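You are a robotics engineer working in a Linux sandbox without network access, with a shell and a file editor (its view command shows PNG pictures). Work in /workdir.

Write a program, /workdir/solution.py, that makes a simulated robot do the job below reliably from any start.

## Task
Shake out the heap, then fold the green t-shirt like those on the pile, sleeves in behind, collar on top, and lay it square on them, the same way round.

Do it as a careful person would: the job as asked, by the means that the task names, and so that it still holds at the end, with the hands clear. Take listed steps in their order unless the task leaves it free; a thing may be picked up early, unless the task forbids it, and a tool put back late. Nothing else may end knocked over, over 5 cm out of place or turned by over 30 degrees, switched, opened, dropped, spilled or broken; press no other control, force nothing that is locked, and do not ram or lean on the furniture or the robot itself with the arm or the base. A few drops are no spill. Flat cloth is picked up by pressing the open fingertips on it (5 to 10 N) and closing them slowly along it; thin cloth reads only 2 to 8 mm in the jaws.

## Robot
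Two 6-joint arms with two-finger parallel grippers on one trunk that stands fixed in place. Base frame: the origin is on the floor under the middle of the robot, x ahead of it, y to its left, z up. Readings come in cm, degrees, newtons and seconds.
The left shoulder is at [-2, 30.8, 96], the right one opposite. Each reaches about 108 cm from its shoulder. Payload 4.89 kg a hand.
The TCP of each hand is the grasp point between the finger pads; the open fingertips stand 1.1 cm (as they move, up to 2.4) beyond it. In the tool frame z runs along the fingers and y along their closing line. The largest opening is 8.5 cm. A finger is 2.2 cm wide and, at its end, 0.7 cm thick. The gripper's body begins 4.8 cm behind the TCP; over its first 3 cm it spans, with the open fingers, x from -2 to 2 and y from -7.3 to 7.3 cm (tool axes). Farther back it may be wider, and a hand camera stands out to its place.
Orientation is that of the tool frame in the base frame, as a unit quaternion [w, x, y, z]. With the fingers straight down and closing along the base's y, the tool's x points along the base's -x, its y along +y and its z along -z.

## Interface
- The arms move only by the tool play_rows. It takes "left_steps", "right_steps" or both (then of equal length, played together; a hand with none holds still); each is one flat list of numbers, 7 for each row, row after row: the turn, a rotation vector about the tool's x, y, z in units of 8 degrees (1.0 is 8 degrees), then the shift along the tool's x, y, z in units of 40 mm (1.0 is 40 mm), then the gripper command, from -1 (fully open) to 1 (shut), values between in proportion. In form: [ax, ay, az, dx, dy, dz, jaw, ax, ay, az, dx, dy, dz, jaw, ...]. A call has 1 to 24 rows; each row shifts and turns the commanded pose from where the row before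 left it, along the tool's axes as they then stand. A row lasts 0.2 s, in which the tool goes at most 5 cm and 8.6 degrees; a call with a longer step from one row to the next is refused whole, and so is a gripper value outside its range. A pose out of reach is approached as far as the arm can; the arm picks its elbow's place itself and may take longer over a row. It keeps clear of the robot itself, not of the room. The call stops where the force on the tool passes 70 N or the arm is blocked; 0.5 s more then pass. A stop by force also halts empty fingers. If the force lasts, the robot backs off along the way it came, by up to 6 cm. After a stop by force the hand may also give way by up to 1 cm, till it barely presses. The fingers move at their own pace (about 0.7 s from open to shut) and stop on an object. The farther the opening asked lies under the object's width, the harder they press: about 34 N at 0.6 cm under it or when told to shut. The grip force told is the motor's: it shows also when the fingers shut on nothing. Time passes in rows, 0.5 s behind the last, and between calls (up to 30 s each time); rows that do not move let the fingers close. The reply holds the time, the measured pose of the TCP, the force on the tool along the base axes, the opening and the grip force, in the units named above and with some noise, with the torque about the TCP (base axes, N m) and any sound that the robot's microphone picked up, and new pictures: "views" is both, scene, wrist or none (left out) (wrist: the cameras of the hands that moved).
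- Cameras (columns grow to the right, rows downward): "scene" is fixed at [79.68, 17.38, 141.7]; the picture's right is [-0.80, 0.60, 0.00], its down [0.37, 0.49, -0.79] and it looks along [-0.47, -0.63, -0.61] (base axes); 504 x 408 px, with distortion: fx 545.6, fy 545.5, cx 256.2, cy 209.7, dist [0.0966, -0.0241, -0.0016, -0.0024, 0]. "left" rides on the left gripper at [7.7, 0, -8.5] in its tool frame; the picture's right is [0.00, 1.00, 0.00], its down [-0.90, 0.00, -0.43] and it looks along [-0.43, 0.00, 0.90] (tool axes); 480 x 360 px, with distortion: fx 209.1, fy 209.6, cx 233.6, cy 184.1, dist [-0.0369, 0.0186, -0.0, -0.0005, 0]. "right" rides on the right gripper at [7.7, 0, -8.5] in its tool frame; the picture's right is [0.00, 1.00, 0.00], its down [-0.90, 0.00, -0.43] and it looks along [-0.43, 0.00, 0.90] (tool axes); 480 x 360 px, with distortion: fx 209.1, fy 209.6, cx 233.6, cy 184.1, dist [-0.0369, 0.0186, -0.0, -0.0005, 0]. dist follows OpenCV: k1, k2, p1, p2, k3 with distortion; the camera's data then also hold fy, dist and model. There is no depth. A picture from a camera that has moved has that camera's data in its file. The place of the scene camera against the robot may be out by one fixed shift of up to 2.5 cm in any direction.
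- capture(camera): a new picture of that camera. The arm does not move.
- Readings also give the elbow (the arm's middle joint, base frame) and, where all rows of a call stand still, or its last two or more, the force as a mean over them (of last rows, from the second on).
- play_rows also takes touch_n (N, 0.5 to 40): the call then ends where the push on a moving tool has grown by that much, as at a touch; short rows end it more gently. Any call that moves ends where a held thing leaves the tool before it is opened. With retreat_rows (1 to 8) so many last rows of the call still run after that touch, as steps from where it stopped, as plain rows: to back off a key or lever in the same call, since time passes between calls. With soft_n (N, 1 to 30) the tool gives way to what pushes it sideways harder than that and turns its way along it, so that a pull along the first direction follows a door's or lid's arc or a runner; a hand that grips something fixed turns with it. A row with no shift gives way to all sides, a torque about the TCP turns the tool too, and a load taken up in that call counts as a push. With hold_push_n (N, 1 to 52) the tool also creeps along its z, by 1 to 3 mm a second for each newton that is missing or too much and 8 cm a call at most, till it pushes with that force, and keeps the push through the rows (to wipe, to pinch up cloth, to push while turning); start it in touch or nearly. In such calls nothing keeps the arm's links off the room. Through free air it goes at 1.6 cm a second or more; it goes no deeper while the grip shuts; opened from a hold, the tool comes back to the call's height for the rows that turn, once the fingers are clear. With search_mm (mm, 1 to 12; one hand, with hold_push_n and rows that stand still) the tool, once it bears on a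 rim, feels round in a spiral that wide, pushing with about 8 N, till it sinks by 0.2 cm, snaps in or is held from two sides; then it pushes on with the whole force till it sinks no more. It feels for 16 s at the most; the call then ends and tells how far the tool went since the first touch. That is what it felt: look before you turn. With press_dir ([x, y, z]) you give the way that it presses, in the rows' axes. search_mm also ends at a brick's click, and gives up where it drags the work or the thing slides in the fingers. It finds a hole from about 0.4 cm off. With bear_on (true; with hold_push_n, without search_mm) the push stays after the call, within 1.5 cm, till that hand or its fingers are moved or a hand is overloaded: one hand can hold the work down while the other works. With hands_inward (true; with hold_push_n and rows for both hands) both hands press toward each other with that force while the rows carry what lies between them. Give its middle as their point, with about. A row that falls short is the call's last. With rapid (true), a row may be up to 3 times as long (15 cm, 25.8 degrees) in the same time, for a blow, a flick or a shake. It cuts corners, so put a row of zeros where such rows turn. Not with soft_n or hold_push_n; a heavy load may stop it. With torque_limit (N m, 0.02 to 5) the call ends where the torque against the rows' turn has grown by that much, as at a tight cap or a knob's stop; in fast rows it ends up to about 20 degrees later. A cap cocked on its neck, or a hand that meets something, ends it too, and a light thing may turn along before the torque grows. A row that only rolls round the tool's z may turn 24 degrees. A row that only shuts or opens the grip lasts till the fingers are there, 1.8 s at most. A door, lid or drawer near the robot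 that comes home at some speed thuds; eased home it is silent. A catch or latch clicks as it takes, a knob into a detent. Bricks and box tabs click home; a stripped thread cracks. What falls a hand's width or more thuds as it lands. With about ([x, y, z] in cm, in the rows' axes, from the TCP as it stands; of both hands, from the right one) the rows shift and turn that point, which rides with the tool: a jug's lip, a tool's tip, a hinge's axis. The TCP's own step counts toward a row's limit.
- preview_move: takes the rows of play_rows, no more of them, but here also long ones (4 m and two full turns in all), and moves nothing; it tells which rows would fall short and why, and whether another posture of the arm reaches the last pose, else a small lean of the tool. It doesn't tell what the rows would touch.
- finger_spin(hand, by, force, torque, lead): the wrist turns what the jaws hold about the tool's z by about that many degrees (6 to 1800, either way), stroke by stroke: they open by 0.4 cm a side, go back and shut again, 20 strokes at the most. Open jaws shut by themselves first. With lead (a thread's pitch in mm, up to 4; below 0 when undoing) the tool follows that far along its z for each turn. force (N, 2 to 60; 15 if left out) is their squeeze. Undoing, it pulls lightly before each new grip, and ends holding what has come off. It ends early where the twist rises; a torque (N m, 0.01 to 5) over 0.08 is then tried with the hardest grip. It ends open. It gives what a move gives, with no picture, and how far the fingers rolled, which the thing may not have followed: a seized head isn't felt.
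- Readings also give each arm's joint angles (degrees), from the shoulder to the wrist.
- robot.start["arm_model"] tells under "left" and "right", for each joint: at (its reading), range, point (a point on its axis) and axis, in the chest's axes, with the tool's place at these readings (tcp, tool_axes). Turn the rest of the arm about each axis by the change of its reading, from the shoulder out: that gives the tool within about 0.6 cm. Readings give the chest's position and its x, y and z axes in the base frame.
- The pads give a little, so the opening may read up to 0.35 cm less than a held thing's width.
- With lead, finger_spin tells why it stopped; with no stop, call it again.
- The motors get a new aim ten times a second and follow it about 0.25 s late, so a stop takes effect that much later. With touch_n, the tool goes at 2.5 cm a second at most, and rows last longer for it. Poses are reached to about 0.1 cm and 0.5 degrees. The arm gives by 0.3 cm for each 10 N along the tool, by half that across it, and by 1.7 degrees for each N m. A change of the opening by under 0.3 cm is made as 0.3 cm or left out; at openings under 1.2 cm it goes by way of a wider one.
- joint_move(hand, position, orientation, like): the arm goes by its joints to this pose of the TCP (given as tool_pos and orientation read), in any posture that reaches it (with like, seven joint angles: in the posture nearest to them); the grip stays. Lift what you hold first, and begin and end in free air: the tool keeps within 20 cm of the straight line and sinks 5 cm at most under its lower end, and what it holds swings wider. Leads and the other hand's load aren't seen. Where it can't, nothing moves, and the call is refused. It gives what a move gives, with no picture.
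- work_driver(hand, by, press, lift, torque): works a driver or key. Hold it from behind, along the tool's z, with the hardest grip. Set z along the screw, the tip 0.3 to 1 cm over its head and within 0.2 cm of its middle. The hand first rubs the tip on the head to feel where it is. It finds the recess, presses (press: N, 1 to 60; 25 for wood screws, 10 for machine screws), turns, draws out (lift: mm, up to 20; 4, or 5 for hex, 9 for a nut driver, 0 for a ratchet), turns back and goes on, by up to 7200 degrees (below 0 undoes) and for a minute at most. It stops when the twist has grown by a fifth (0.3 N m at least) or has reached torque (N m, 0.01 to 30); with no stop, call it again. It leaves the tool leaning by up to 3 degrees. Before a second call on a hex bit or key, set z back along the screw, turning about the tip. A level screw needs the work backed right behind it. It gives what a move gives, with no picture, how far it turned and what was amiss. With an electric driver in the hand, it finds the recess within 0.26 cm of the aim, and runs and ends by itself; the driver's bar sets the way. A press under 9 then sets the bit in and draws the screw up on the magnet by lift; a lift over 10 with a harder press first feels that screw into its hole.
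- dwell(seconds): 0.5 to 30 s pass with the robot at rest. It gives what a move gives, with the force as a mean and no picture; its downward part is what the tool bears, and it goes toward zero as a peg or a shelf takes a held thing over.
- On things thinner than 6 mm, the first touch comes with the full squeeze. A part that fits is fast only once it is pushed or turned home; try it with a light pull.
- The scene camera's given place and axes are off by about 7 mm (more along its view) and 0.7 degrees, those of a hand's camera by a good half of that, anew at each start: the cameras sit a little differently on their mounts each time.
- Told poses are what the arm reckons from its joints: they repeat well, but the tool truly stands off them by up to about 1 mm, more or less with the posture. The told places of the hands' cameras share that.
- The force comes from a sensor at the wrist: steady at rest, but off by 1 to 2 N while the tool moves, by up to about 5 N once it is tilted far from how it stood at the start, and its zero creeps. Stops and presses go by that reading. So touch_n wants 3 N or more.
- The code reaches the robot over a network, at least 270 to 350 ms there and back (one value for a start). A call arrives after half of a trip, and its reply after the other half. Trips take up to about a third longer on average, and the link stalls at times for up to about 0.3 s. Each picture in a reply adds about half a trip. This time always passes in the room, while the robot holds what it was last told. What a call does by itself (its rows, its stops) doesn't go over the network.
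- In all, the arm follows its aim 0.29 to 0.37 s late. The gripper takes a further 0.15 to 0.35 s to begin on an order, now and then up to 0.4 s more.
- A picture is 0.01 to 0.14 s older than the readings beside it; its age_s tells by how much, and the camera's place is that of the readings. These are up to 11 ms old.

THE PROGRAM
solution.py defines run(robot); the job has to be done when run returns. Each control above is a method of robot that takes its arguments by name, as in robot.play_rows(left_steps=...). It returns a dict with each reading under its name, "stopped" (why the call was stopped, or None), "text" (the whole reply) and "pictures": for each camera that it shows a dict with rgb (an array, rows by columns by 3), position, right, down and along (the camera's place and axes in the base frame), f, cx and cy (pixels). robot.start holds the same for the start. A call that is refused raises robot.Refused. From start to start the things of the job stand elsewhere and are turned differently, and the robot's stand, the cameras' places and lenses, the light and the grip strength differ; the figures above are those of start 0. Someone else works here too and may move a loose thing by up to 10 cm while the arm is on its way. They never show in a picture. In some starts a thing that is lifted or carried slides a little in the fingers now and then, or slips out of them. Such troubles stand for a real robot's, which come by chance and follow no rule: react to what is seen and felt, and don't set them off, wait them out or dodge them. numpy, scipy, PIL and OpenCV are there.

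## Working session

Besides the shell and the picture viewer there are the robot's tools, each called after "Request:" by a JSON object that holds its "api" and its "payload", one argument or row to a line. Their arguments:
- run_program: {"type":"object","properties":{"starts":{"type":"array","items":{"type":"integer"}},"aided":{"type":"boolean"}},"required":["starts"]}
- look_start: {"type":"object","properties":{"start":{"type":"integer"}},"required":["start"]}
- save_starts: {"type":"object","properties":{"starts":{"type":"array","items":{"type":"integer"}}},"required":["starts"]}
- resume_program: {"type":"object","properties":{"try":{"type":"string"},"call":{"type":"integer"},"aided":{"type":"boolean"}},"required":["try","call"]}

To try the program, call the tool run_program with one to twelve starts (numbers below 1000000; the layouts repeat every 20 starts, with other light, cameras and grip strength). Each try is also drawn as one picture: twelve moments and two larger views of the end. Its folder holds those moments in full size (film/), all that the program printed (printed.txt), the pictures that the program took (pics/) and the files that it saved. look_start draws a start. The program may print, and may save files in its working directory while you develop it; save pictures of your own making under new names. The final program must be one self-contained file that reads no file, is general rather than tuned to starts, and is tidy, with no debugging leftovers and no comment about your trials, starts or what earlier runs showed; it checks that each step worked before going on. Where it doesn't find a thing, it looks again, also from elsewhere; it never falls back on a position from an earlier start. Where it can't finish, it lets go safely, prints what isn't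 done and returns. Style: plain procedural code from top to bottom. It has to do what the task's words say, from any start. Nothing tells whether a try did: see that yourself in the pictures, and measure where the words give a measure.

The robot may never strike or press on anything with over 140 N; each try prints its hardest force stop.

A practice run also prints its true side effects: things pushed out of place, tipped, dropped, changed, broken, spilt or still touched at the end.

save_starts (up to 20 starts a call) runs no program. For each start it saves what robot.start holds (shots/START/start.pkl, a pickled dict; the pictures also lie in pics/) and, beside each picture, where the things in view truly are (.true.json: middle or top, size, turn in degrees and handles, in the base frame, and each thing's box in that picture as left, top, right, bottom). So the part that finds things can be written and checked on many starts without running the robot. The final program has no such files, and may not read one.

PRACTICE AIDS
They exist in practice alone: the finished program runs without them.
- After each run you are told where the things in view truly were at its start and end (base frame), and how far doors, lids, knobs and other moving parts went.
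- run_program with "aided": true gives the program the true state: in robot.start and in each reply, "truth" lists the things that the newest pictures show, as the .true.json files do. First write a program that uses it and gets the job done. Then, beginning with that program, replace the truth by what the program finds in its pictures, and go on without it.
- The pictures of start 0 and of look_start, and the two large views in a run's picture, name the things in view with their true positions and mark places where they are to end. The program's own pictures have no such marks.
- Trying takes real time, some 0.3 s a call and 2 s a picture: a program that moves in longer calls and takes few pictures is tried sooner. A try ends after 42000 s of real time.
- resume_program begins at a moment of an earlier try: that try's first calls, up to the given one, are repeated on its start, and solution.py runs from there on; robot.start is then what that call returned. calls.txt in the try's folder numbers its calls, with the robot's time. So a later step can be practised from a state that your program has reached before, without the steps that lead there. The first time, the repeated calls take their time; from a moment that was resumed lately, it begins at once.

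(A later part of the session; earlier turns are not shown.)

```bash
cd /workdir && tail -7 runs/013_start0/log.txt | sed 's/array//g; s/, /,/g' | cut -c1-230; grep -h "^TIP" runs/01[235]_start*/log.txt | wc -l; for r in 012 013 015; do for d in runs/${r}_start*; do echo -n "$d: "; grep -h "^TIP" $d/log.txt | head -1; done; done | sed 's/runs.//'
```

```text
PUSH from [49.58 57.47] 6.53 to [56 30] -6 expected [55.99 30.05]
pushed t 250.3 | l [55.95,46.7,75.71] F[-1.0,5.0,-0.4] gap 8.52 g 0.0 | r [47.94,-60.11,116.05] F[0.0,0.3,0.0] gap 2.52 g 0.0
  pile {'middle': ([56.11,29.  ]),'angle': -4.96,'size': ([34.91,27.98]),'fullness': 0.99} ([57.2,29.6,77.8],-5.0)
scoop down t 265.6 | l [43.71,7.6,77.67] F[-0.1,-2.5,0.4] gap 5.04 g 0.0 | r [45.49,-18.88,77.63] F[2.1,0.7,1.4] gap 5.01 g 0.0
scooped t 270.5 | l [47.68,7.88,77.74] F[-0.6,-2.9,0.8] gap 0.33 g 33.5 | r [49.49,-18.67,77.77] F[0.7,0.3,0.2] gap 0.0 g 27.4
MISHAP the cloth is not in the fingers t 270.5 | l [47.68,7.88,77.74] F[-0.6,-2.9,0.8] gap 0.33 g 33.5 | r [49.49,-18.67,77.77] F[0.7,0.3,0.2] gap 0.0 g 27.4
   T  own [[73.4,9.3,74.2],[74.0,-12.8,74.4],[71.6,-4.9,74.6],[74.0,0.9,74.1]] neck [83.4,-5.1,74.2] open 0.32 top 78.3 corners [[48.5,8.4,76.9],[47.7,-16.9,76.5],[81.5,-19.3,74.2],[80.7,12.8,75.8]]
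24
012_start0: runs/012_start1: runs/012_start10: runs/012_start13: runs/012_start16: runs/012_start17: runs/012_start19: runs/012_start2: runs/012_start3: runs/012_start4: runs/012_start5: runs/012_start8: runs/013_start0: TIP [56.45  2.63 95.48] [ 0.95  0.13 -0.22]
013_start1: TIP [63.26  3.02 96.51] [1.26 2.02 0.41]
013_start11: TIP [62.72 19.01 95.98] [1.22 1.91 0.18]
013_start12: TIP [61.98  0.09 96.97] [2.18 2.19 0.47]
013_start13: TIP [67.99 -0.69 96.5 ] [0.69 0.61 0.7 ]
013_start14: TIP [61.65 -0.8  95.97] [1.85 2.3  0.17]
013_start15: TIP [70.57 12.63 97.  ] [4.07 8.53 0.5 ]
013_start16: TIP [64.89  7.44 95.47] [0.79 2.04 0.37]
013_start19: TIP [61.19  8.71 95.97] [1.09 1.51 0.17]
013_start3: TIP [64.35 20.6  95.95] [ 0.25  3.5  -0.15]
013_start6: TIP [59.34  8.43 95.44] [ 0.94  0.43 -0.36]
013_start9: TIP [60.86 -0.96 99.  ] [1.76 1.74 1.6 ]
015_start0: TIP [61.21  0.71 95.48] [ 1.91  2.11 -0.12]
015_start1: TIP [66.27  2.76 96.52] [1.57 2.66 0.42]
015_start11: TIP [62.21 19.4  96.  ] [1.51 2.5  0.2 ]
015_start12: TIP [63.84 -1.03 98.47] [1.34 2.67 0.77]
015_start13: TIP [68.75  0.69 96.5 ] [0.05 0.09 0.7 ]
015_start14: TIP [57.91  0.99 95.97] [1.21 0.59 0.67]
015_start16: TIP [66.97  8.34 95.97] [0.87 2.64 0.77]
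015_start19: TIP [63.28  7.29 95.97] [1.68 2.79 0.17]
015_start3: TIP [61.11 21.93 95.49] [ 0.81  2.73 -0.31]
015_start6: TIP [64.66  6.64 96.95] [0.86 2.54 0.45]
015_start8: TIP [62.53 14.91 95.52] [ 1.23  3.61 -0.18]
015_start9: TIP [61.87 -3.58 98.98] [1.57 2.12 1.48]
```

```bash
cd /workdir && ls . src dev runs | head -150 && wc -l src/* && cat dev/build.sh dev/mock.sh
```

```text
.:
dev
old
pics
runs
shots
solution.py
src
start0
view

dev:
arm.py
build.sh
e1.py
e10.py
e10a.py
e2.py
e3.py
e4.py
e5.py
e6.py
e7.py
e8a.py
e9.py
geo.py
kin.py
lib.py
lib2.py
lib3.py
m10.py
m5.py
m6.py
m9.py
mock.py
mock.sh
mont.py
ov.py
st2.py
stage.py
stages.py
v1.py
v2.py
zoom.py

runs:
002_start1
003_start0
004_start0
004_start12
004_start5
005_start11
005_start12
005_start14
005_start15
005_start16
005_start17
005_start18
005_start19
005_start3
005_start6
005_start7
005_start9
006_start11
006_start12
006_start14
006_start15
006_start16
006_start18
006_start19
006_start6
006_start7
006_start9
007_start11
007_start12
007_start14
007_start15
007_start16
007_start18
007_start19
007_start3
007_start6
007_start7
007_start9
008_start0
008_start1
008_start11
008_start12
008_start14
008_start15
008_start16
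008_start18
008_start19
008_start3
008_start6
008_start9
009_start0
009_start1
009_start11
009_start12
009_start15
009_start3
009_start6
010_start1
010_start11
010_start12
010_start15
010_start16
010_start19
010_start3
010_start9
011_start0
011_start1
011_start11
011_start12
011_start14
011_start15
011_start18
011_start19
011_start3
011_start6
011_start7
011_start9
012_start0
012_start1
012_start10
012_start13
012_start16
012_start17
012_start19
012_start2
012_start3
012_start4
012_start5
012_start8
013_start0
013_start1
013_start11
013_start12
013_start13
013_start14
013_start15
013_start16
013_start19
013_start3
013_start6
013_start9
014_start0
014_start1
014_start11
   69 src/a_head.py
  198 src/b_vision.py
  188 src/c_motion.py
  136 src/d_pile.py
   26 src/dbg.py
  302 src/e_fold.py
  919 total
#!/bin/sh
cd /workdir && cat src/a_head.py src/b_vision.py src/c_motion.py src/d_pile.py src/e_fold.py src/dbg.py $1 > solution.py
#!/bin/sh
cd /workdir; M=$1; shift
echo "$@" | tr ' ' '\n' | OMP_NUM_THREADS=1 OPENBLAS_NUM_THREADS=1 xargs -P 2 -I{} sh -c "python3 dev/$M.py {} > /tmp/mock_{}.txt 2>&1"
for k in "$@"; do cut -c1-230 /tmp/mock_$k.txt; done
```

```bash
cd /workdir && cat src/a_head.py src/b_vision.py
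```

```text
"""Shake out a heaped t-shirt, fold it like the shirts on the pile and lay it on them.

Lengths are in cm and angles in degrees, in the robot's base frame.
"""
import cv2
import numpy as np
from scipy import ndimage, optimize
from scipy.spatial.transform import Rotation

HANDS = ('left', 'right')
SIDE = {'left': 1, 'right': -1}
ARM_BASE = {'left': np.array([6.0, 42.0, 96.0]), 'right': np.array([6.0, -42.0, 96.0])}
UP = np.array([0.0, 0.0, 1.0])
OPEN, SHUT = 8.5, 0.0
CAMERA = np.array([7.7, 0.0, -8.5])

# The ways in which a hand may swing and twist away from a wanted orientation to ease the arm.
SWINGS = Rotation.concatenate([
    Rotation.from_rotvec([(a, b, 0) for a in range(-90, 91, 3) for b in range(-90, 91, 3) if np.hypot(a, b) <= 95],
                         degrees=True) * Rotation.from_euler('z', twist, degrees=True)
    for twist in (0, -12, 12, -25, 25)])
SWING_SIZES, SWINGS = np.degrees(SWINGS.magnitude()), SWINGS.as_matrix()

# Half the outline of the flat shirt, as (sideways, up) from the middle of the back of its neck.
OUTLINE = np.array([(0, 0), (4, 0.5), (7.6, 2.2), (9, 0.8), (21, -4.5), (37, -15.3), (29.7, -28), (24.7, -26)])
SLEEVE_TIP = np.array([34.5, -15.3])
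HEM_LEVEL = -65.5
HALF_WIDTH = 24.0
TABLE_SIZE = np.array([80.0, 153.0])    # its far edge and its left end stand against walls
BOARD_RIM = np.array([3.2, 3.2])    # how much longer and wider the board is than the shirts on it

# The map on which pictures are laid out, as seen from straight above.
CELL = 0.25
MAP_ORIGIN = np.array([10.0, -80.0])
MAP = MAP_ORIGIN + CELL * np.stack(np.mgrid[:460, :880], axis=-1)

now = {}    # the robot, its latest readings and the openings last asked of its jaws
room = {}   # what has been measured of the table and the pile


class Mishap(Exception):
    """A step did not work out."""


# ---------------------------------------------------------------- geometry

def toward(angle):
    return np.array([np.cos(np.radians(angle)), np.sin(np.radians(angle))])


def angle_of(vector):
    return np.degrees(np.arctan2(vector[1], vector[0]))


def wrap(angle, around=0, period=360):
    return (angle - around + period / 2) % period - period / 2 + around


def frame(angle):
    return np.column_stack([toward(angle), toward(angle + 90)])


def unit(vector):
    return np.asarray(vector, float) / np.linalg.norm(vector)


def point(xy, z):
    return np.array([xy[0], xy[1], z], float)


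# ---------------------------------------------------------------- seeing

def sample(picture, image, points):
    """The image's values where the points (rows x columns x 3) show; NaN where the hand hides them."""
    axes = np.array([picture['right'], picture['down'], picture['along']], np.float32)
    local = (points - np.array(picture['position'])).astype(np.float32) @ axes.T
    depth = np.maximum(local[..., 2], 0.1)
    x, y = np.clip(local[..., 0] / depth, -2, 2), np.clip(local[..., 1] / depth, -2, 2)
    k1, k2, p1, p2, k3 = picture['dist']
    r2 = x * x + y * y
    gain = 1 + r2 * (k1 + r2 * (k2 + r2 * k3))
    column = (x * gain + 2 * p1 * x * y + p2 * (r2 + 2 * x * x)) * picture['f'] + picture['cx']
    row = (y * gain + p1 * (r2 + 2 * y * y) + 2 * p2 * x * y) * picture['fy'] + picture['cy']
    values = cv2.remap(image, column.astype(np.float32), row.astype(np.float32), cv2.INTER_LINEAR,
                       borderValue=np.nan)
    values[(y > 0.6) | ((y > 0.12) & (np.abs(x) > 0.33)) | (r2 > 2.5) | (depth < 5)] = np.nan
    return values


def green_image(picture):
    """About 1 on the green cloth and 0 elsewhere."""
    red, green, blue = cv2.split(np.log(cv2.GaussianBlur(picture['rgb'].astype(np.float32), (3, 3), 0) + 8))
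    tint = green - 0.6 * red - 0.4 * blue
    tint[blue > green + 0.12] = 0
    return np.clip((tint - 0.03) / 0.31, 0, 1)


def level(z):
    return np.dstack([MAP, np.full(MAP.shape[:2], z)])


def green_maps(pictures, z):
    return np.array([sample(picture, green_image(picture), level(z)) for picture in pictures])


def patches(mask):
    """The sizeable connected parts of a mask with their holes filled, the largest first."""
    labels, count = ndimage.label(cv2.morphologyEx(mask.astype(np.uint8), cv2.MORPH_OPEN, np.ones((3, 3))))
    areas = np.bincount(labels.ravel())[1:] * CELL ** 2
    return [ndimage.binary_fill_holes(labels == k + 1) for k in np.argsort(-areas) if areas[k] > 100]


def box_of(mask, near_angle=0):
    """Middle, angle, size (along that angle, across it) and fullness of the rectangle a patch forms."""
    points = MAP[mask]
    angle = wrap(cv2.minAreaRect(points.astype(np.float32))[2], near_angle, 90)
    for _ in range(2):
        local = points @ frame(angle)
        low, high = local.min(axis=0), local.max(axis=0)
        stations = np.linspace(0.8 * low[0] + 0.2 * high[0], 0.2 * low[0] + 0.8 * high[0], 12)
        cuts = [local[np.abs(local[:, 0] - station) < 0.5, 1] for station in stations]
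        sides = np.array([(cut.min(), cut.max()) for cut in cuts])
        turn = np.degrees(np.arctan(np.polyfit(stations, sides.mean(axis=1), 1)[0]))
        angle += turn
    angle -= turn
    across = np.median(sides, axis=0)
    along = np.percentile(local[:, 0], [0.5, 99.5])
    size = np.array([along[1] - along[0], across[1] - across[0]]) + CELL
    middle = frame(angle) @ [along.mean(), across.mean()]
    inside = (np.abs((points - middle) @ frame(angle)) < size / 2 + 1).all(axis=1)
    fullness = min(inside.sum() * CELL ** 2 / size.prod(), inside.mean())
    return {'middle': middle, 'angle': angle, 'size': size, 'fullness': fullness}


def within(box, margin):
    local = (MAP - box['middle']) @ frame(box['angle'])
    return (np.abs(local) < box['size'] / 2 + margin).all(axis=-1)


def height_by_parallax(pictures, middle, guess):
    """The height at which two pictures agree best on the print around a place."""
    patch = middle + CELL * np.stack(np.mgrid[-44:44, -44:44], axis=-1)
    images = [green_image(picture) for picture in pictures]
    heights = guess + np.arange(-15, 15, 0.2)
    scores = []
    for z in heights:
        points = np.dstack([patch, np.full(patch.shape[:2], z)])
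        a, b = (np.nan_to_num(sample(p, image, points), nan=1).ravel() for p, image in zip(pictures, images))
        scores.append(np.mean((a - a.mean()) * (b - b.mean())) / (a.std() * b.std() + 1e-4))
    return heights[np.argmax(scores)]


def table_edge(pictures, axis, inside, span):
    """Going down one axis from a place on the table, the first straight step in brightness."""
    places = np.arange(inside, inside - 75, -CELL)
    grid = np.meshgrid(places, np.arange(*span, 0.5), indexing='ij')
    points = np.dstack([grid[axis], grid[1 - axis], np.full(grid[0].shape, room['table'])])
    steps = []
    for picture in pictures:
        light = np.log(picture['rgb'].astype(np.float32).mean(axis=2) + 10)
        light[green_image(picture) > 0.4] = np.nan
        light = sample(picture, light, points)
        steps.append(light[6:] - light[:-6])
    steps = np.ma.masked_invalid(np.hstack(steps))
    strength = np.abs(np.ma.median(steps, axis=1).filled(0)) * (steps.count(axis=1) > 25)
    strength = ndimage.gaussian_filter1d(strength, 2)
    if strength.max() < 0.08:
        raise Mishap('an edge of the table is not to be seen')
    first = np.argmax(strength > min(0.12, 0.5 * strength.max()))
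    return places[3 + first + np.argmax(strength[first:first + 10])]


def shirt_patch(pictures, height=0.7):
    """The loose shirt's patch on the table (None if there is none), and which cells were in view."""
    maps = green_maps(pictures, room['table'] + height)
    found = patches((maps > 0.5).any(axis=0) & ~within(room['pile'], 3))
    return (found[0] if found else None), ~np.isnan(maps).all(axis=0)


def outermost(mask, middle, bias):
    """A place on the table just inside the patch's tip that is farthest from the middle, biased one way."""
    usable = (ndimage.distance_transform_edt(mask) * CELL >= 1.3) & (MAP[..., 0] < 96)
    usable &= (MAP[..., 1] > room['right_edge'] + 2.5) & (MAP[..., 0] > max(room['near_edge'] + 2.5, 28))
    if not usable.any():
        raise Mishap('no part of the shirt can be pinched')
    places = MAP[usable]
    score = np.linalg.norm(places - middle, axis=1) + (places - middle) @ bias
    near = np.linalg.norm(places - places[np.argmax(score)], axis=1) < 3
    return places[near & (score > score.max() - 0.8)].mean(axis=0)


def outline_points(side):
    """Points along the neck, both shoulders and one sleeve, and the outward normals there."""
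    corners = np.vstack([OUTLINE[4:0:-1] * (-1, 1), OUTLINE])
    points, normals = [], []
    for a, b in zip(corners, corners[1:]):
        count = int(np.ceil(np.linalg.norm(b - a)))
        points += [a + (b - a) * (k + 0.5) / count for k in range(count)]
        normals += [unit((a[1] - b[1], b[0] - a[0]))] * count
    return np.array(points)[:, ::-1] * (1, side), np.array(normals)[:, ::-1] * (1, side)


def fit_shoulders(mask, seen):
    """Neck, direction of the collar, side of the spread sleeve and the share of the outline that fits."""
    depth = CELL * (ndimage.distance_transform_edt(mask) - ndimage.distance_transform_edt(~mask))
    coarse = np.where(mask, 1, -1 * seen)[::4, ::4].astype(np.float32)
    best = (-np.inf,)
    for side in (1, -1):
        points, normals = outline_points(side)
        for angle in range(0, 360, 5):
            kernel = np.zeros((91, 91), np.float32)
            for offset in (-2.5, -1.2, 1.2, 2.5):
                cells = np.rint((points + offset * normals) @ frame(angle).T).astype(int) + 45
                np.add.at(kernel, tuple(cells.T), -np.sign(offset))
            score = cv2.filter2D(coarse, -1, kernel, borderType=cv2.BORDER_CONSTANT)
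            if score.max() > best[0]:
                best = (score.max(), MAP_ORIGIN + np.unravel_index(np.argmax(score), score.shape), angle, side)
    _, neck, angle, side = best
    points = outline_points(side)[0]

    def misfit(guess):
        cells = ((guess[:2] + points @ frame(guess[2]).T - MAP_ORIGIN) / CELL).T
        return ndimage.map_coordinates(depth, cells, order=1, mode='nearest')

    result = optimize.least_squares(misfit, [*neck, angle], loss='cauchy', f_scale=0.5, diff_step=1e-3).x
    return result[:2], result[2], side, np.mean(np.abs(misfit(result)) < 1.2)


def fit_neck(mask, neck, angle):
    """The middle of the back of the neck, sought near a place, and the share of the collar's outline that fits."""
    depth = CELL * (ndimage.distance_transform_edt(mask) - ndimage.distance_transform_edt(~mask))
    points = outline_points(1)[0]
    points = points[np.abs(points[:, 1]) < 11] @ frame(angle).T
    necks = neck + CELL * np.mgrid[-28:29, -28:29].reshape(2, -1).T
    misfits = np.abs(ndimage.map_coordinates(depth, ((necks[:, None] + points - MAP_ORIGIN) / CELL).T, order=1))
    best = np.argmin(np.minimum(misfits, 1.2).sum(axis=0))
    return necks[best], np.mean(misfits[:, best] < 0.8)


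def print_on(pictures, z, mask):
    """The area of the white print inside a patch, and the print's middle."""
    green = np.nan_to_num(np.fmax.reduce(green_maps(pictures, z)), nan=1)
    white = np.clip(1 - green / 0.7, 0, 1) * (ndimage.distance_transform_edt(mask) * CELL > 2)
    return white.sum() * CELL ** 2, (MAP * white[..., None]).sum(axis=(0, 1)) / max(white.sum(), 1)


def span(mask, axis, station, width=1.0):
    """Where a patch begins and ends along one axis, on a band across the other."""
    places = MAP[mask & (np.abs(MAP[..., 1 - axis] - station) < width), axis]
    if len(places) < 20:
        raise Mishap('the shirt does not lie where it was laid')
    return places.min(), places.max()


def lowest_tip(pictures, hold):
    """The lowest point of the cloth hanging from a hold, carved from several views; None if unseen."""
    x, y, z = np.meshgrid(np.arange(-22, 22, 0.5) + hold[0], np.arange(-22, 22, 0.5) + hold[1],
                          np.arange(room['table'] + 7, hold[2] - 40, 0.5), indexing='ij')
    points = np.stack([x, y, z], axis=-1).reshape(-1, x.shape[2], 3)
    solid = np.all([sample(p, green_image(p), points) > 0.5 for p in pictures], axis=0).reshape(x.shape)
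    labels, count = ndimage.label(solid, np.ones((3, 3, 3)))
    if count == 0 or solid.sum() < 500:
        return None
    body = points.reshape(*x.shape, 3)[labels == 1 + np.argmax(np.bincount(labels.ravel())[1:])]
    lowest = body[:, 2].min()
    return point(body[body[:, 2] < lowest + 2].mean(axis=0), lowest)
```

```bash
cd /workdir && cat src/c_motion.py src/d_pile.py
```

```text
# ---------------------------------------------------------------- moving

def pose(hand):
    w, x, y, z = now['reading'][hand + '_orientation']
    return np.array(now['reading'][hand + '_tool_pos'], float), Rotation.from_quat([x, y, z, w]).as_matrix()


def tool(yaw, lean=0, lean_to=None):
    """Fingers down and closing square to the yaw, then swung out by the lean (toward the yaw by default)."""
    x, y = toward(yaw if lean_to is None else lean_to)
    swing = Rotation.from_rotvec([lean * y, -lean * x, 0], degrees=True)
    return (swing * Rotation.from_euler('z', yaw, degrees=True)).as_matrix() @ np.diag([-1.0, 1.0, -1.0])


def bearing(hand, xy):
    return angle_of(np.asarray(xy)[:2] - ARM_BASE[hand][:2])


def strain(hand, position, tools):
    """By how much each of these orientations would take the arm past its limits; 0 where it is at ease."""
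    fingers = tools[:, :, 2]
    wrist = position - 24.2 * fingers - ARM_BASE[hand]
    radius = np.maximum(np.hypot(wrist[:, 0], wrist[:, 1]), 1e-6)
    swivel = np.arctan2(wrist[:, 1], wrist[:, 0]) + SIDE[hand] * np.arcsin(np.minimum(1, 13.3 / radius))
    outward = np.column_stack([np.cos(swivel), np.sin(swivel), 0 * swivel])
    link = np.cross(fingers, np.cross(UP, outward))
    bend = np.maximum(np.linalg.norm(link, axis=1), 1e-6)
    link /= bend[:, None]
    forearm_end = wrist - 10 * link
    stretch = np.hypot((forearm_end * outward).sum(axis=1), forearm_end[:, 2])
    roll = np.degrees(np.arccos(np.clip(-(link * tools[:, :, 0]).sum(axis=1), -1, 1)))
    floor = min(position[2] - 2.4, room['table'] + 6)
    camera = position + tools @ CAMERA
    farthest = np.maximum(camera + 3, wrist + ARM_BASE[hand] + 5)[:, :2]
    knuckle_z = position[2] - 6.5 * np.abs(tools[:, 2, 1]) - 7.5 * tools[:, 2, 2]
    excess = [stretch - 79.5, 21 - stretch, 19 - radius, (roll - 165) / 5, (0.45 - bend) * 30,
              floor + 3.5 - camera[:, 2], floor + 1.5 - knuckle_z, *(farthest + 1.5 - room['walls']).T]
    return np.maximum(excess, 0).sum(axis=0)


def eased(hand, position, wanted):
    """The pose at this position whose orientation is nearest to the wanted one and within reach."""
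    if strain(hand, position, wanted[None])[0] == 0:
        return position, wanted
    options = SWINGS @ wanted
    return position, options[np.argmin(SWING_SIZES + 40 * strain(hand, position, options))]


def place(hand, xy, height, yaw, lean=0, lean_to=None):
    return eased(hand, point(xy, room['table'] + height), tool(yaw, lean, lean_to))


def in_reach(hand, xy, height, yaw):
    position, orientation = place(hand, xy, height, yaw)
    return strain(hand, position, orientation[None])[0] < 0.5


def play(paths, views=None, **options):
    """Run each hand through its list of (position, orientation, opening), one row to each."""
    count = len(next(iter(paths.values())))
    for first in range(0, count, 24):
        steps = {}
        for hand, path in paths.items():
            position, orientation = path[first - 1][:2] if first else pose(hand)
            rows = []
            for next_position, next_orientation, opening in path[first:first + 24]:
                turn = Rotation.from_matrix(orientation.T @ next_orientation).as_rotvec(degrees=True)
                rows += [*turn / 8, *orientation.T @ (next_position - position) / 4, 1 - 2 * opening / OPEN]
                position, orientation = next_position, next_orientation
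                now[hand] = opening
            steps[hand + '_steps'] = [float(value) for value in rows]
        if views and first + 24 >= count:
            steps['views'] = views
        now['reading'] = now['robot'].play_rows(**steps, **options)
        if now['reading']['stopped']:
            if 'touch_n' in options:
                return
            raise Mishap(now['reading']['stopped'])
        for hand, path in paths.items():
            if np.linalg.norm(pose(hand)[0] - path[first:first + 24][-1][0]) > 4 and not options:
                raise Mishap(f'the {hand} hand fell short')


def move(step=4.0, turn=7.5, opening=None, **options):
    """Take the hands named together through their lists of poses, at most step cm to a row."""
    ways = {hand: [pose(hand)] + options.pop(hand) for hand in HANDS if hand in options}
    paths = {hand: [] for hand in ways}
    for leg in range(len(next(iter(ways.values()))) - 1):
        shifts = {hand: way[leg + 1][0] - way[leg][0] for hand, way in ways.items()}
        turns = {hand: Rotation.from_matrix(way[leg][1].T @ way[leg + 1][1]).as_rotvec(degrees=True)
                 for hand, way in ways.items()}
        count = int(np.ceil(max(1, *(np.linalg.norm(shift) / step for shift in shifts.values()),
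                                *(np.linalg.norm(angle) / turn for angle in turns.values()))))
        for hand, way in ways.items():
            position, orientation = way[leg]
            for share in np.arange(1, count + 1) / count:
                rolled = orientation @ Rotation.from_rotvec(turns[hand] * share, degrees=True).as_matrix()
                paths[hand].append((position + shifts[hand] * share, rolled, now[hand] if opening is None else opening))
    play(paths, **options)
    for hand, way in ways.items():    #DBG
        if np.linalg.norm(pose(hand)[0] - way[-1][0]) > 0.9 and 'touch_n' not in options: log('  short', hand, pose(hand)[0], way[-1][0])    #DBG


def gap(hand):
    return now['reading'][hand + '_finger_gap']


def holding(hand):
    return now[hand] == SHUT and gap(hand) > 0.08


def check_hold(hands):
    if not all(holding(hand) for hand in hands):
        raise Mishap('the cloth is not in the fingers')


def set_jaws(openings):
    play({hand: [(*pose(hand), opening)] for hand, opening in openings.items()})


def tighten(hands):
    """The jaws can come to rest on soft cloth with little force: ease them open and shut them again."""
    if any(gap(hand) > 1.1 for hand in hands):
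        set_jaws({hand: SHUT for hand in hands})
    for _ in range(2):
        slack = [hand for hand in hands if holding(hand) and now['reading'][hand + '_grasp_force'] < 14]
        if slack:
            show('slack')    #DBG
            set_jaws({hand: gap(hand) + 0.35 for hand in slack})
            set_jaws({hand: SHUT for hand in slack})


def pinch(spots, opening=4.5, height=0):
    """Pinch up the cloth at each hand's (place, yaw) by pressing on it and closing."""
    for _ in range(2):
        move(opening=opening, **{hand: [place(hand, xy, height + above, yaw) for above in (12, 3.3)]
                                 for hand, (xy, yaw) in spots.items()})
        closing = [opening] * 4 + [0.6 * opening, SHUT, SHUT]
        play({hand: [(pose(hand)[0] + 0.06 * (k % 2 == 0) * pose(hand)[1][:, 0], pose(hand)[1], width)
                     for k, width in enumerate(closing)] for hand in spots}, hold_push_n=7)
        tighten(list(spots))
        show('pinched')    #DBG
        spots = {hand: spot for hand, spot in spots.items() if not holding(hand)}
        if not spots:
            return
    raise Mishap('the fingers closed on nothing')


def release(hands, opening=2.5):
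    set_jaws({hand: opening for hand in hands})
    play({hand: [(pose(hand)[0] - back * pose(hand)[1][:, 2], pose(hand)[1], opening) for back in (1, 2.5, 5, 8, 11)]
          for hand in hands})


def shake(hands, stroke, times):
    paths = {}
    for hand in hands:
        position, orientation = pose(hand)
        paths[hand] = [(position - UP * drop, orientation, SHUT) for drop in (stroke, stroke, 0, 0)] * times
    play(paths, rapid=True)
    check_hold(hands)


def view_pose(hand, xy, height):
    """The pose that puts the hand's camera as nearly above a place as the arm allows."""
    homeward = unit(ARM_BASE[hand][:2] - xy)
    for back in range(0, 80, 2):
        eye = point(xy + back * homeward, room['table'] + height)
        orientation = tool(0, np.degrees(np.arctan2(xy[0] - eye[0], height)) - 10)
        if strain(hand, eye - orientation @ CAMERA, orientation[None])[0] == 0:
            break
    return eye - orientation @ CAMERA, orientation


def snap(hand):
    return now['robot'].capture(camera=hand)['pictures'][hand]


def look(height, **places):
    """Pictures from above the places, one from each hand named."""
    move(opening=OPEN, **{hand: [view_pose(hand, np.asarray(xy, float), height)] for hand, xy in places.items()})
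    return [snap(hand) for hand in places]


def park(hand):
    return place(hand, (48, 62 if hand == 'left' else min(-35, room['right_edge'] - 10)), 42, 0)


# ---------------------------------------------------------------- the table and the pile

def survey():
    """Find the pile and the heap, and measure the table and the pile."""
    room['table'], room['walls'] = 75.0, np.array([95.0, 100.0])
    for y in (10, 40, -15):
        pictures = [picture for x in (66, 44) for picture in look(66, left=(x, y + 33), right=(x, y - 33))]
        boxes = [box_of(patch) for patch in patches((green_maps(pictures, room['table'] + 3) > 0.5).any(axis=0))]
        if len(boxes) >= 2:
            break
    else:
        raise Mishap('the heap and the pile are not both in sight')
    pile, heap = sorted(boxes[:2], key=lambda box: -box['fullness'] * box['size'].prod())
    room['pile'], room['shirt'] = pile, heap['middle']

    pair = look(52, left=pile['middle'] + (0, 6)) + look(52, left=pile['middle'] - (0, 16))
    room['pile_top'] = height_by_parallax(pair, pile['middle'], room['table'] + 4)
    bare = pile['middle'] + 27 * unit(heap['middle'] - pile['middle'])
    above = place('left', bare, room['pile_top'] + 2 - room['table'], 0)
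    move(left=[above])
    move(left=[(above[0] - 16 * UP, above[1])], step=0.7, touch_n=4)
    if not now['reading']['stopped']:
        raise Mishap('no table was felt beside the pile')
    position, orientation = pose('left')
    room['table'] = position[2] - 1.1 - 5 * abs(orientation[2, 1])
    show('table')    #DBG
    move(left=[(position + 22 * UP, orientation)])

    x, y = heap['middle']
    room['right_edge'] = table_edge(pictures, 1, y + 15, (x - 35, x + 30))
    room['near_edge'] = table_edge(pictures, 0, x, (room['right_edge'] + 3, room['right_edge'] + 55))
    room['walls'] = TABLE_SIZE + (room['near_edge'], room['right_edge'])
    room['clear'] = y + 18
    room['pile'] = pile = measure_pile(pile)
    room['size'], room['home'] = pile['size'], np.array([*pile['middle'], pile['angle']])
    log('SURVEY', {k: v for k, v in room.items() if k != 'home'})    #DBG


def measure_pile(expected):
    """The rectangle that the pile forms, looked for near where it is expected."""
    for height in (54, 68):
        green = green_maps(look(height, left=expected['middle']), room['pile_top'] - 1)[0] > 0.5
        green &= (np.linalg.norm(MAP - expected['middle'], axis=-1) < 42) & (MAP[..., 1] > room['clear'])
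        boxes = [box_of(patch, expected['angle']) for patch in patches(green)]
        boxes = [box for box in boxes if np.linalg.norm(box['middle'] - expected['middle']) < 16]
        if boxes and (boxes[0]['fullness'] > 0.88 or height == 68):
            log('  pile', boxes[0], pile_truth())    #DBG
            return boxes[0]
    raise Mishap('the pile is not where it was')


def pushes(start, end, count=4, slack=0):
    """For poses (x, y, angle) of the pile's board: the cost of sliding it from start to end in one arc
    (infinite if the left hand cannot), and the places (as x + iy) and headings of the pushing fingers.

    The board rubs on its four corners; the sum of that friction tells which side to push, and where."""
    start, end = start[..., None, :], end[..., None, :]
    origin, chord = start[..., 0] + 1j * start[..., 1], (end - start)[..., :2] @ [1, 1j]
    facing, turn = np.exp(1j * np.radians(start[..., 2])), 1j * np.radians((end - start)[..., 2] + 1e-3)
    half_length, half_width = (room['size'] + BOARD_RIM) / 2
    corners = half_length * np.array([1, 1, -1, -1]) + 1j * half_width * np.array([1, -1, 1, -1])
    rubs = chord * turn / np.expm1(turn) / facing + turn * corners
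    travel = np.abs(rubs).mean(axis=-1)
    rubs /= np.abs(rubs)
    force, moment = rubs.sum(axis=-1, keepdims=True), (corners.conj() * rubs).imag.sum(axis=-1, keepdims=True)
    quarter = np.rint(np.angle(force) * 2 / np.pi)
    force = force / 1j ** quarter + 1e-6
    depth, breadth = np.where(quarter % 2, half_width, half_length), np.where(quarter % 2, half_length, half_width)
    lever, slant = -(moment + depth * force.imag) / force.real, np.abs(np.angle(force, deg=True))

    turns = turn * np.linspace(0, 1, count)
    middles, facings = origin + chord * np.expm1(turns) / np.expm1(turn), facing * np.exp(turns)
    headings = facings * 1j ** quarter
    fingers = middles + headings * (-depth - 0.7 + 1j * np.clip(lever, 6 - breadth, breadth - 6))
    reach = np.abs(fingers - 5 * headings - complex(*ARM_BASE['left'][:2]))
    rim = middles[..., None] + facings[..., None] * corners
    possible = (slant < 20 + 6 * slack) & (np.abs(lever) < breadth - 4 + 2 * slack)
    possible = possible & (reach > 35 - 3 * slack) & (reach < 86 + 2.5 * slack)
    for extent in (rim + 2 + 2j, fingers[..., None] + 10 + 10j, (fingers - 13 * headings)[..., None] + 4 + 4j):
        possible &= (extent.real.max(axis=-1) < room['walls'][0]) & (extent.imag.max(axis=-1) < room['walls'][1])
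    possible &= rim.real.min(axis=-1) > room['near_edge'] - 1 - 2 * slack
    possible &= (rim.imag.min(axis=-1) > room['clear'] - 2 * slack) & (fingers.imag > room['clear'] + 5)
    return np.where(possible.all(axis=-1), travel + 0.5 * slant[..., 0], np.inf), fingers, np.angle(headings, deg=True)


def next_stop(here, goal):
    """The board's pose after the first of the fewest pushes that take it to the goal; None if there are none."""
    nudges = np.mgrid[-1:2, -1:2, -1:2].reshape(3, -1).T
    stops = goal + nudges * (1, 1, 3)
    cost = pushes(here, stops, slack=1)[0] + 8 * np.abs(nudges).sum(axis=1)
    if np.isinf(cost.min()):
        stops = np.mgrid[36:90:3, -10:105:3, -120:46:10].reshape(3, -1).T.astype(float)
        first, last = pushes(here, stops, slack=0.5)[0], pushes(stops, goal)[0]
        cost = first + last
        if np.isinf(cost.min()):
            after, before = np.argsort(first)[:600:2], np.argsort(last)[:600:2]
            cost[after] = first[after] + (pushes(stops[after, None], stops[before])[0] + last[before]).min(axis=1)
    return stops[np.argmin(cost)] if np.isfinite(cost.min()) else None


def slide_pile(goal, tolerance):
    """Slide the pile on its board with the left hand's open fingers to a pose (x, y, angle). Tells if it got there."""
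    for attempt in range(7):
        here = np.array([*room['pile']['middle'], room['pile']['angle']])
        if (np.abs(here - goal) < tolerance).all():
            return True
        stop = next_stop(here, np.asarray(goal, float))
        log('PUSH from', here, 'to', goal, 'via', stop)    #DBG
        if stop is None or attempt == 6:
            return False
        _, places, headings = pushes(here, stop, 12)
        places = np.column_stack([places.real, places.imag])
        rolls = wrap(headings - [bearing('left', xy) for xy in places])
        spin = 180 * (np.abs(rolls).max() > 155)

        def finger(k, back, height):
            return (point(places[k] - back * toward(headings[k]), room['table'] + height),
                    tool(headings[k] + spin, 10, headings[k]))

        start = finger(0, 3, 0)[0][:2]
        move(opening=OPEN, left=[place('left', start, 26, headings[0] + spin), finger(0, 3, 12), finger(0, 3, 1.7)])
        move(step=2.2, left=[finger(k, 0, 1.7) for k in range(12)])
        show('pushed')    #DBG
        move(left=[finger(-1, 3, 2.7), finger(-1, 3, 14), place('left', places[-1], 30, headings[-1] + spin)])
        room['pile'] = measure_pile({'middle': stop[:2], 'angle': stop[2]})


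def check_pile():
    """Look at the pile again; where someone has shifted it, it belongs that much farther on."""
    pile = measure_pile(room['pile'])
    shift = pile['middle'] - room['pile']['middle']
    if np.linalg.norm(shift) > 2:
        room['home'][:2] += shift
    room['pile'] = pile
```

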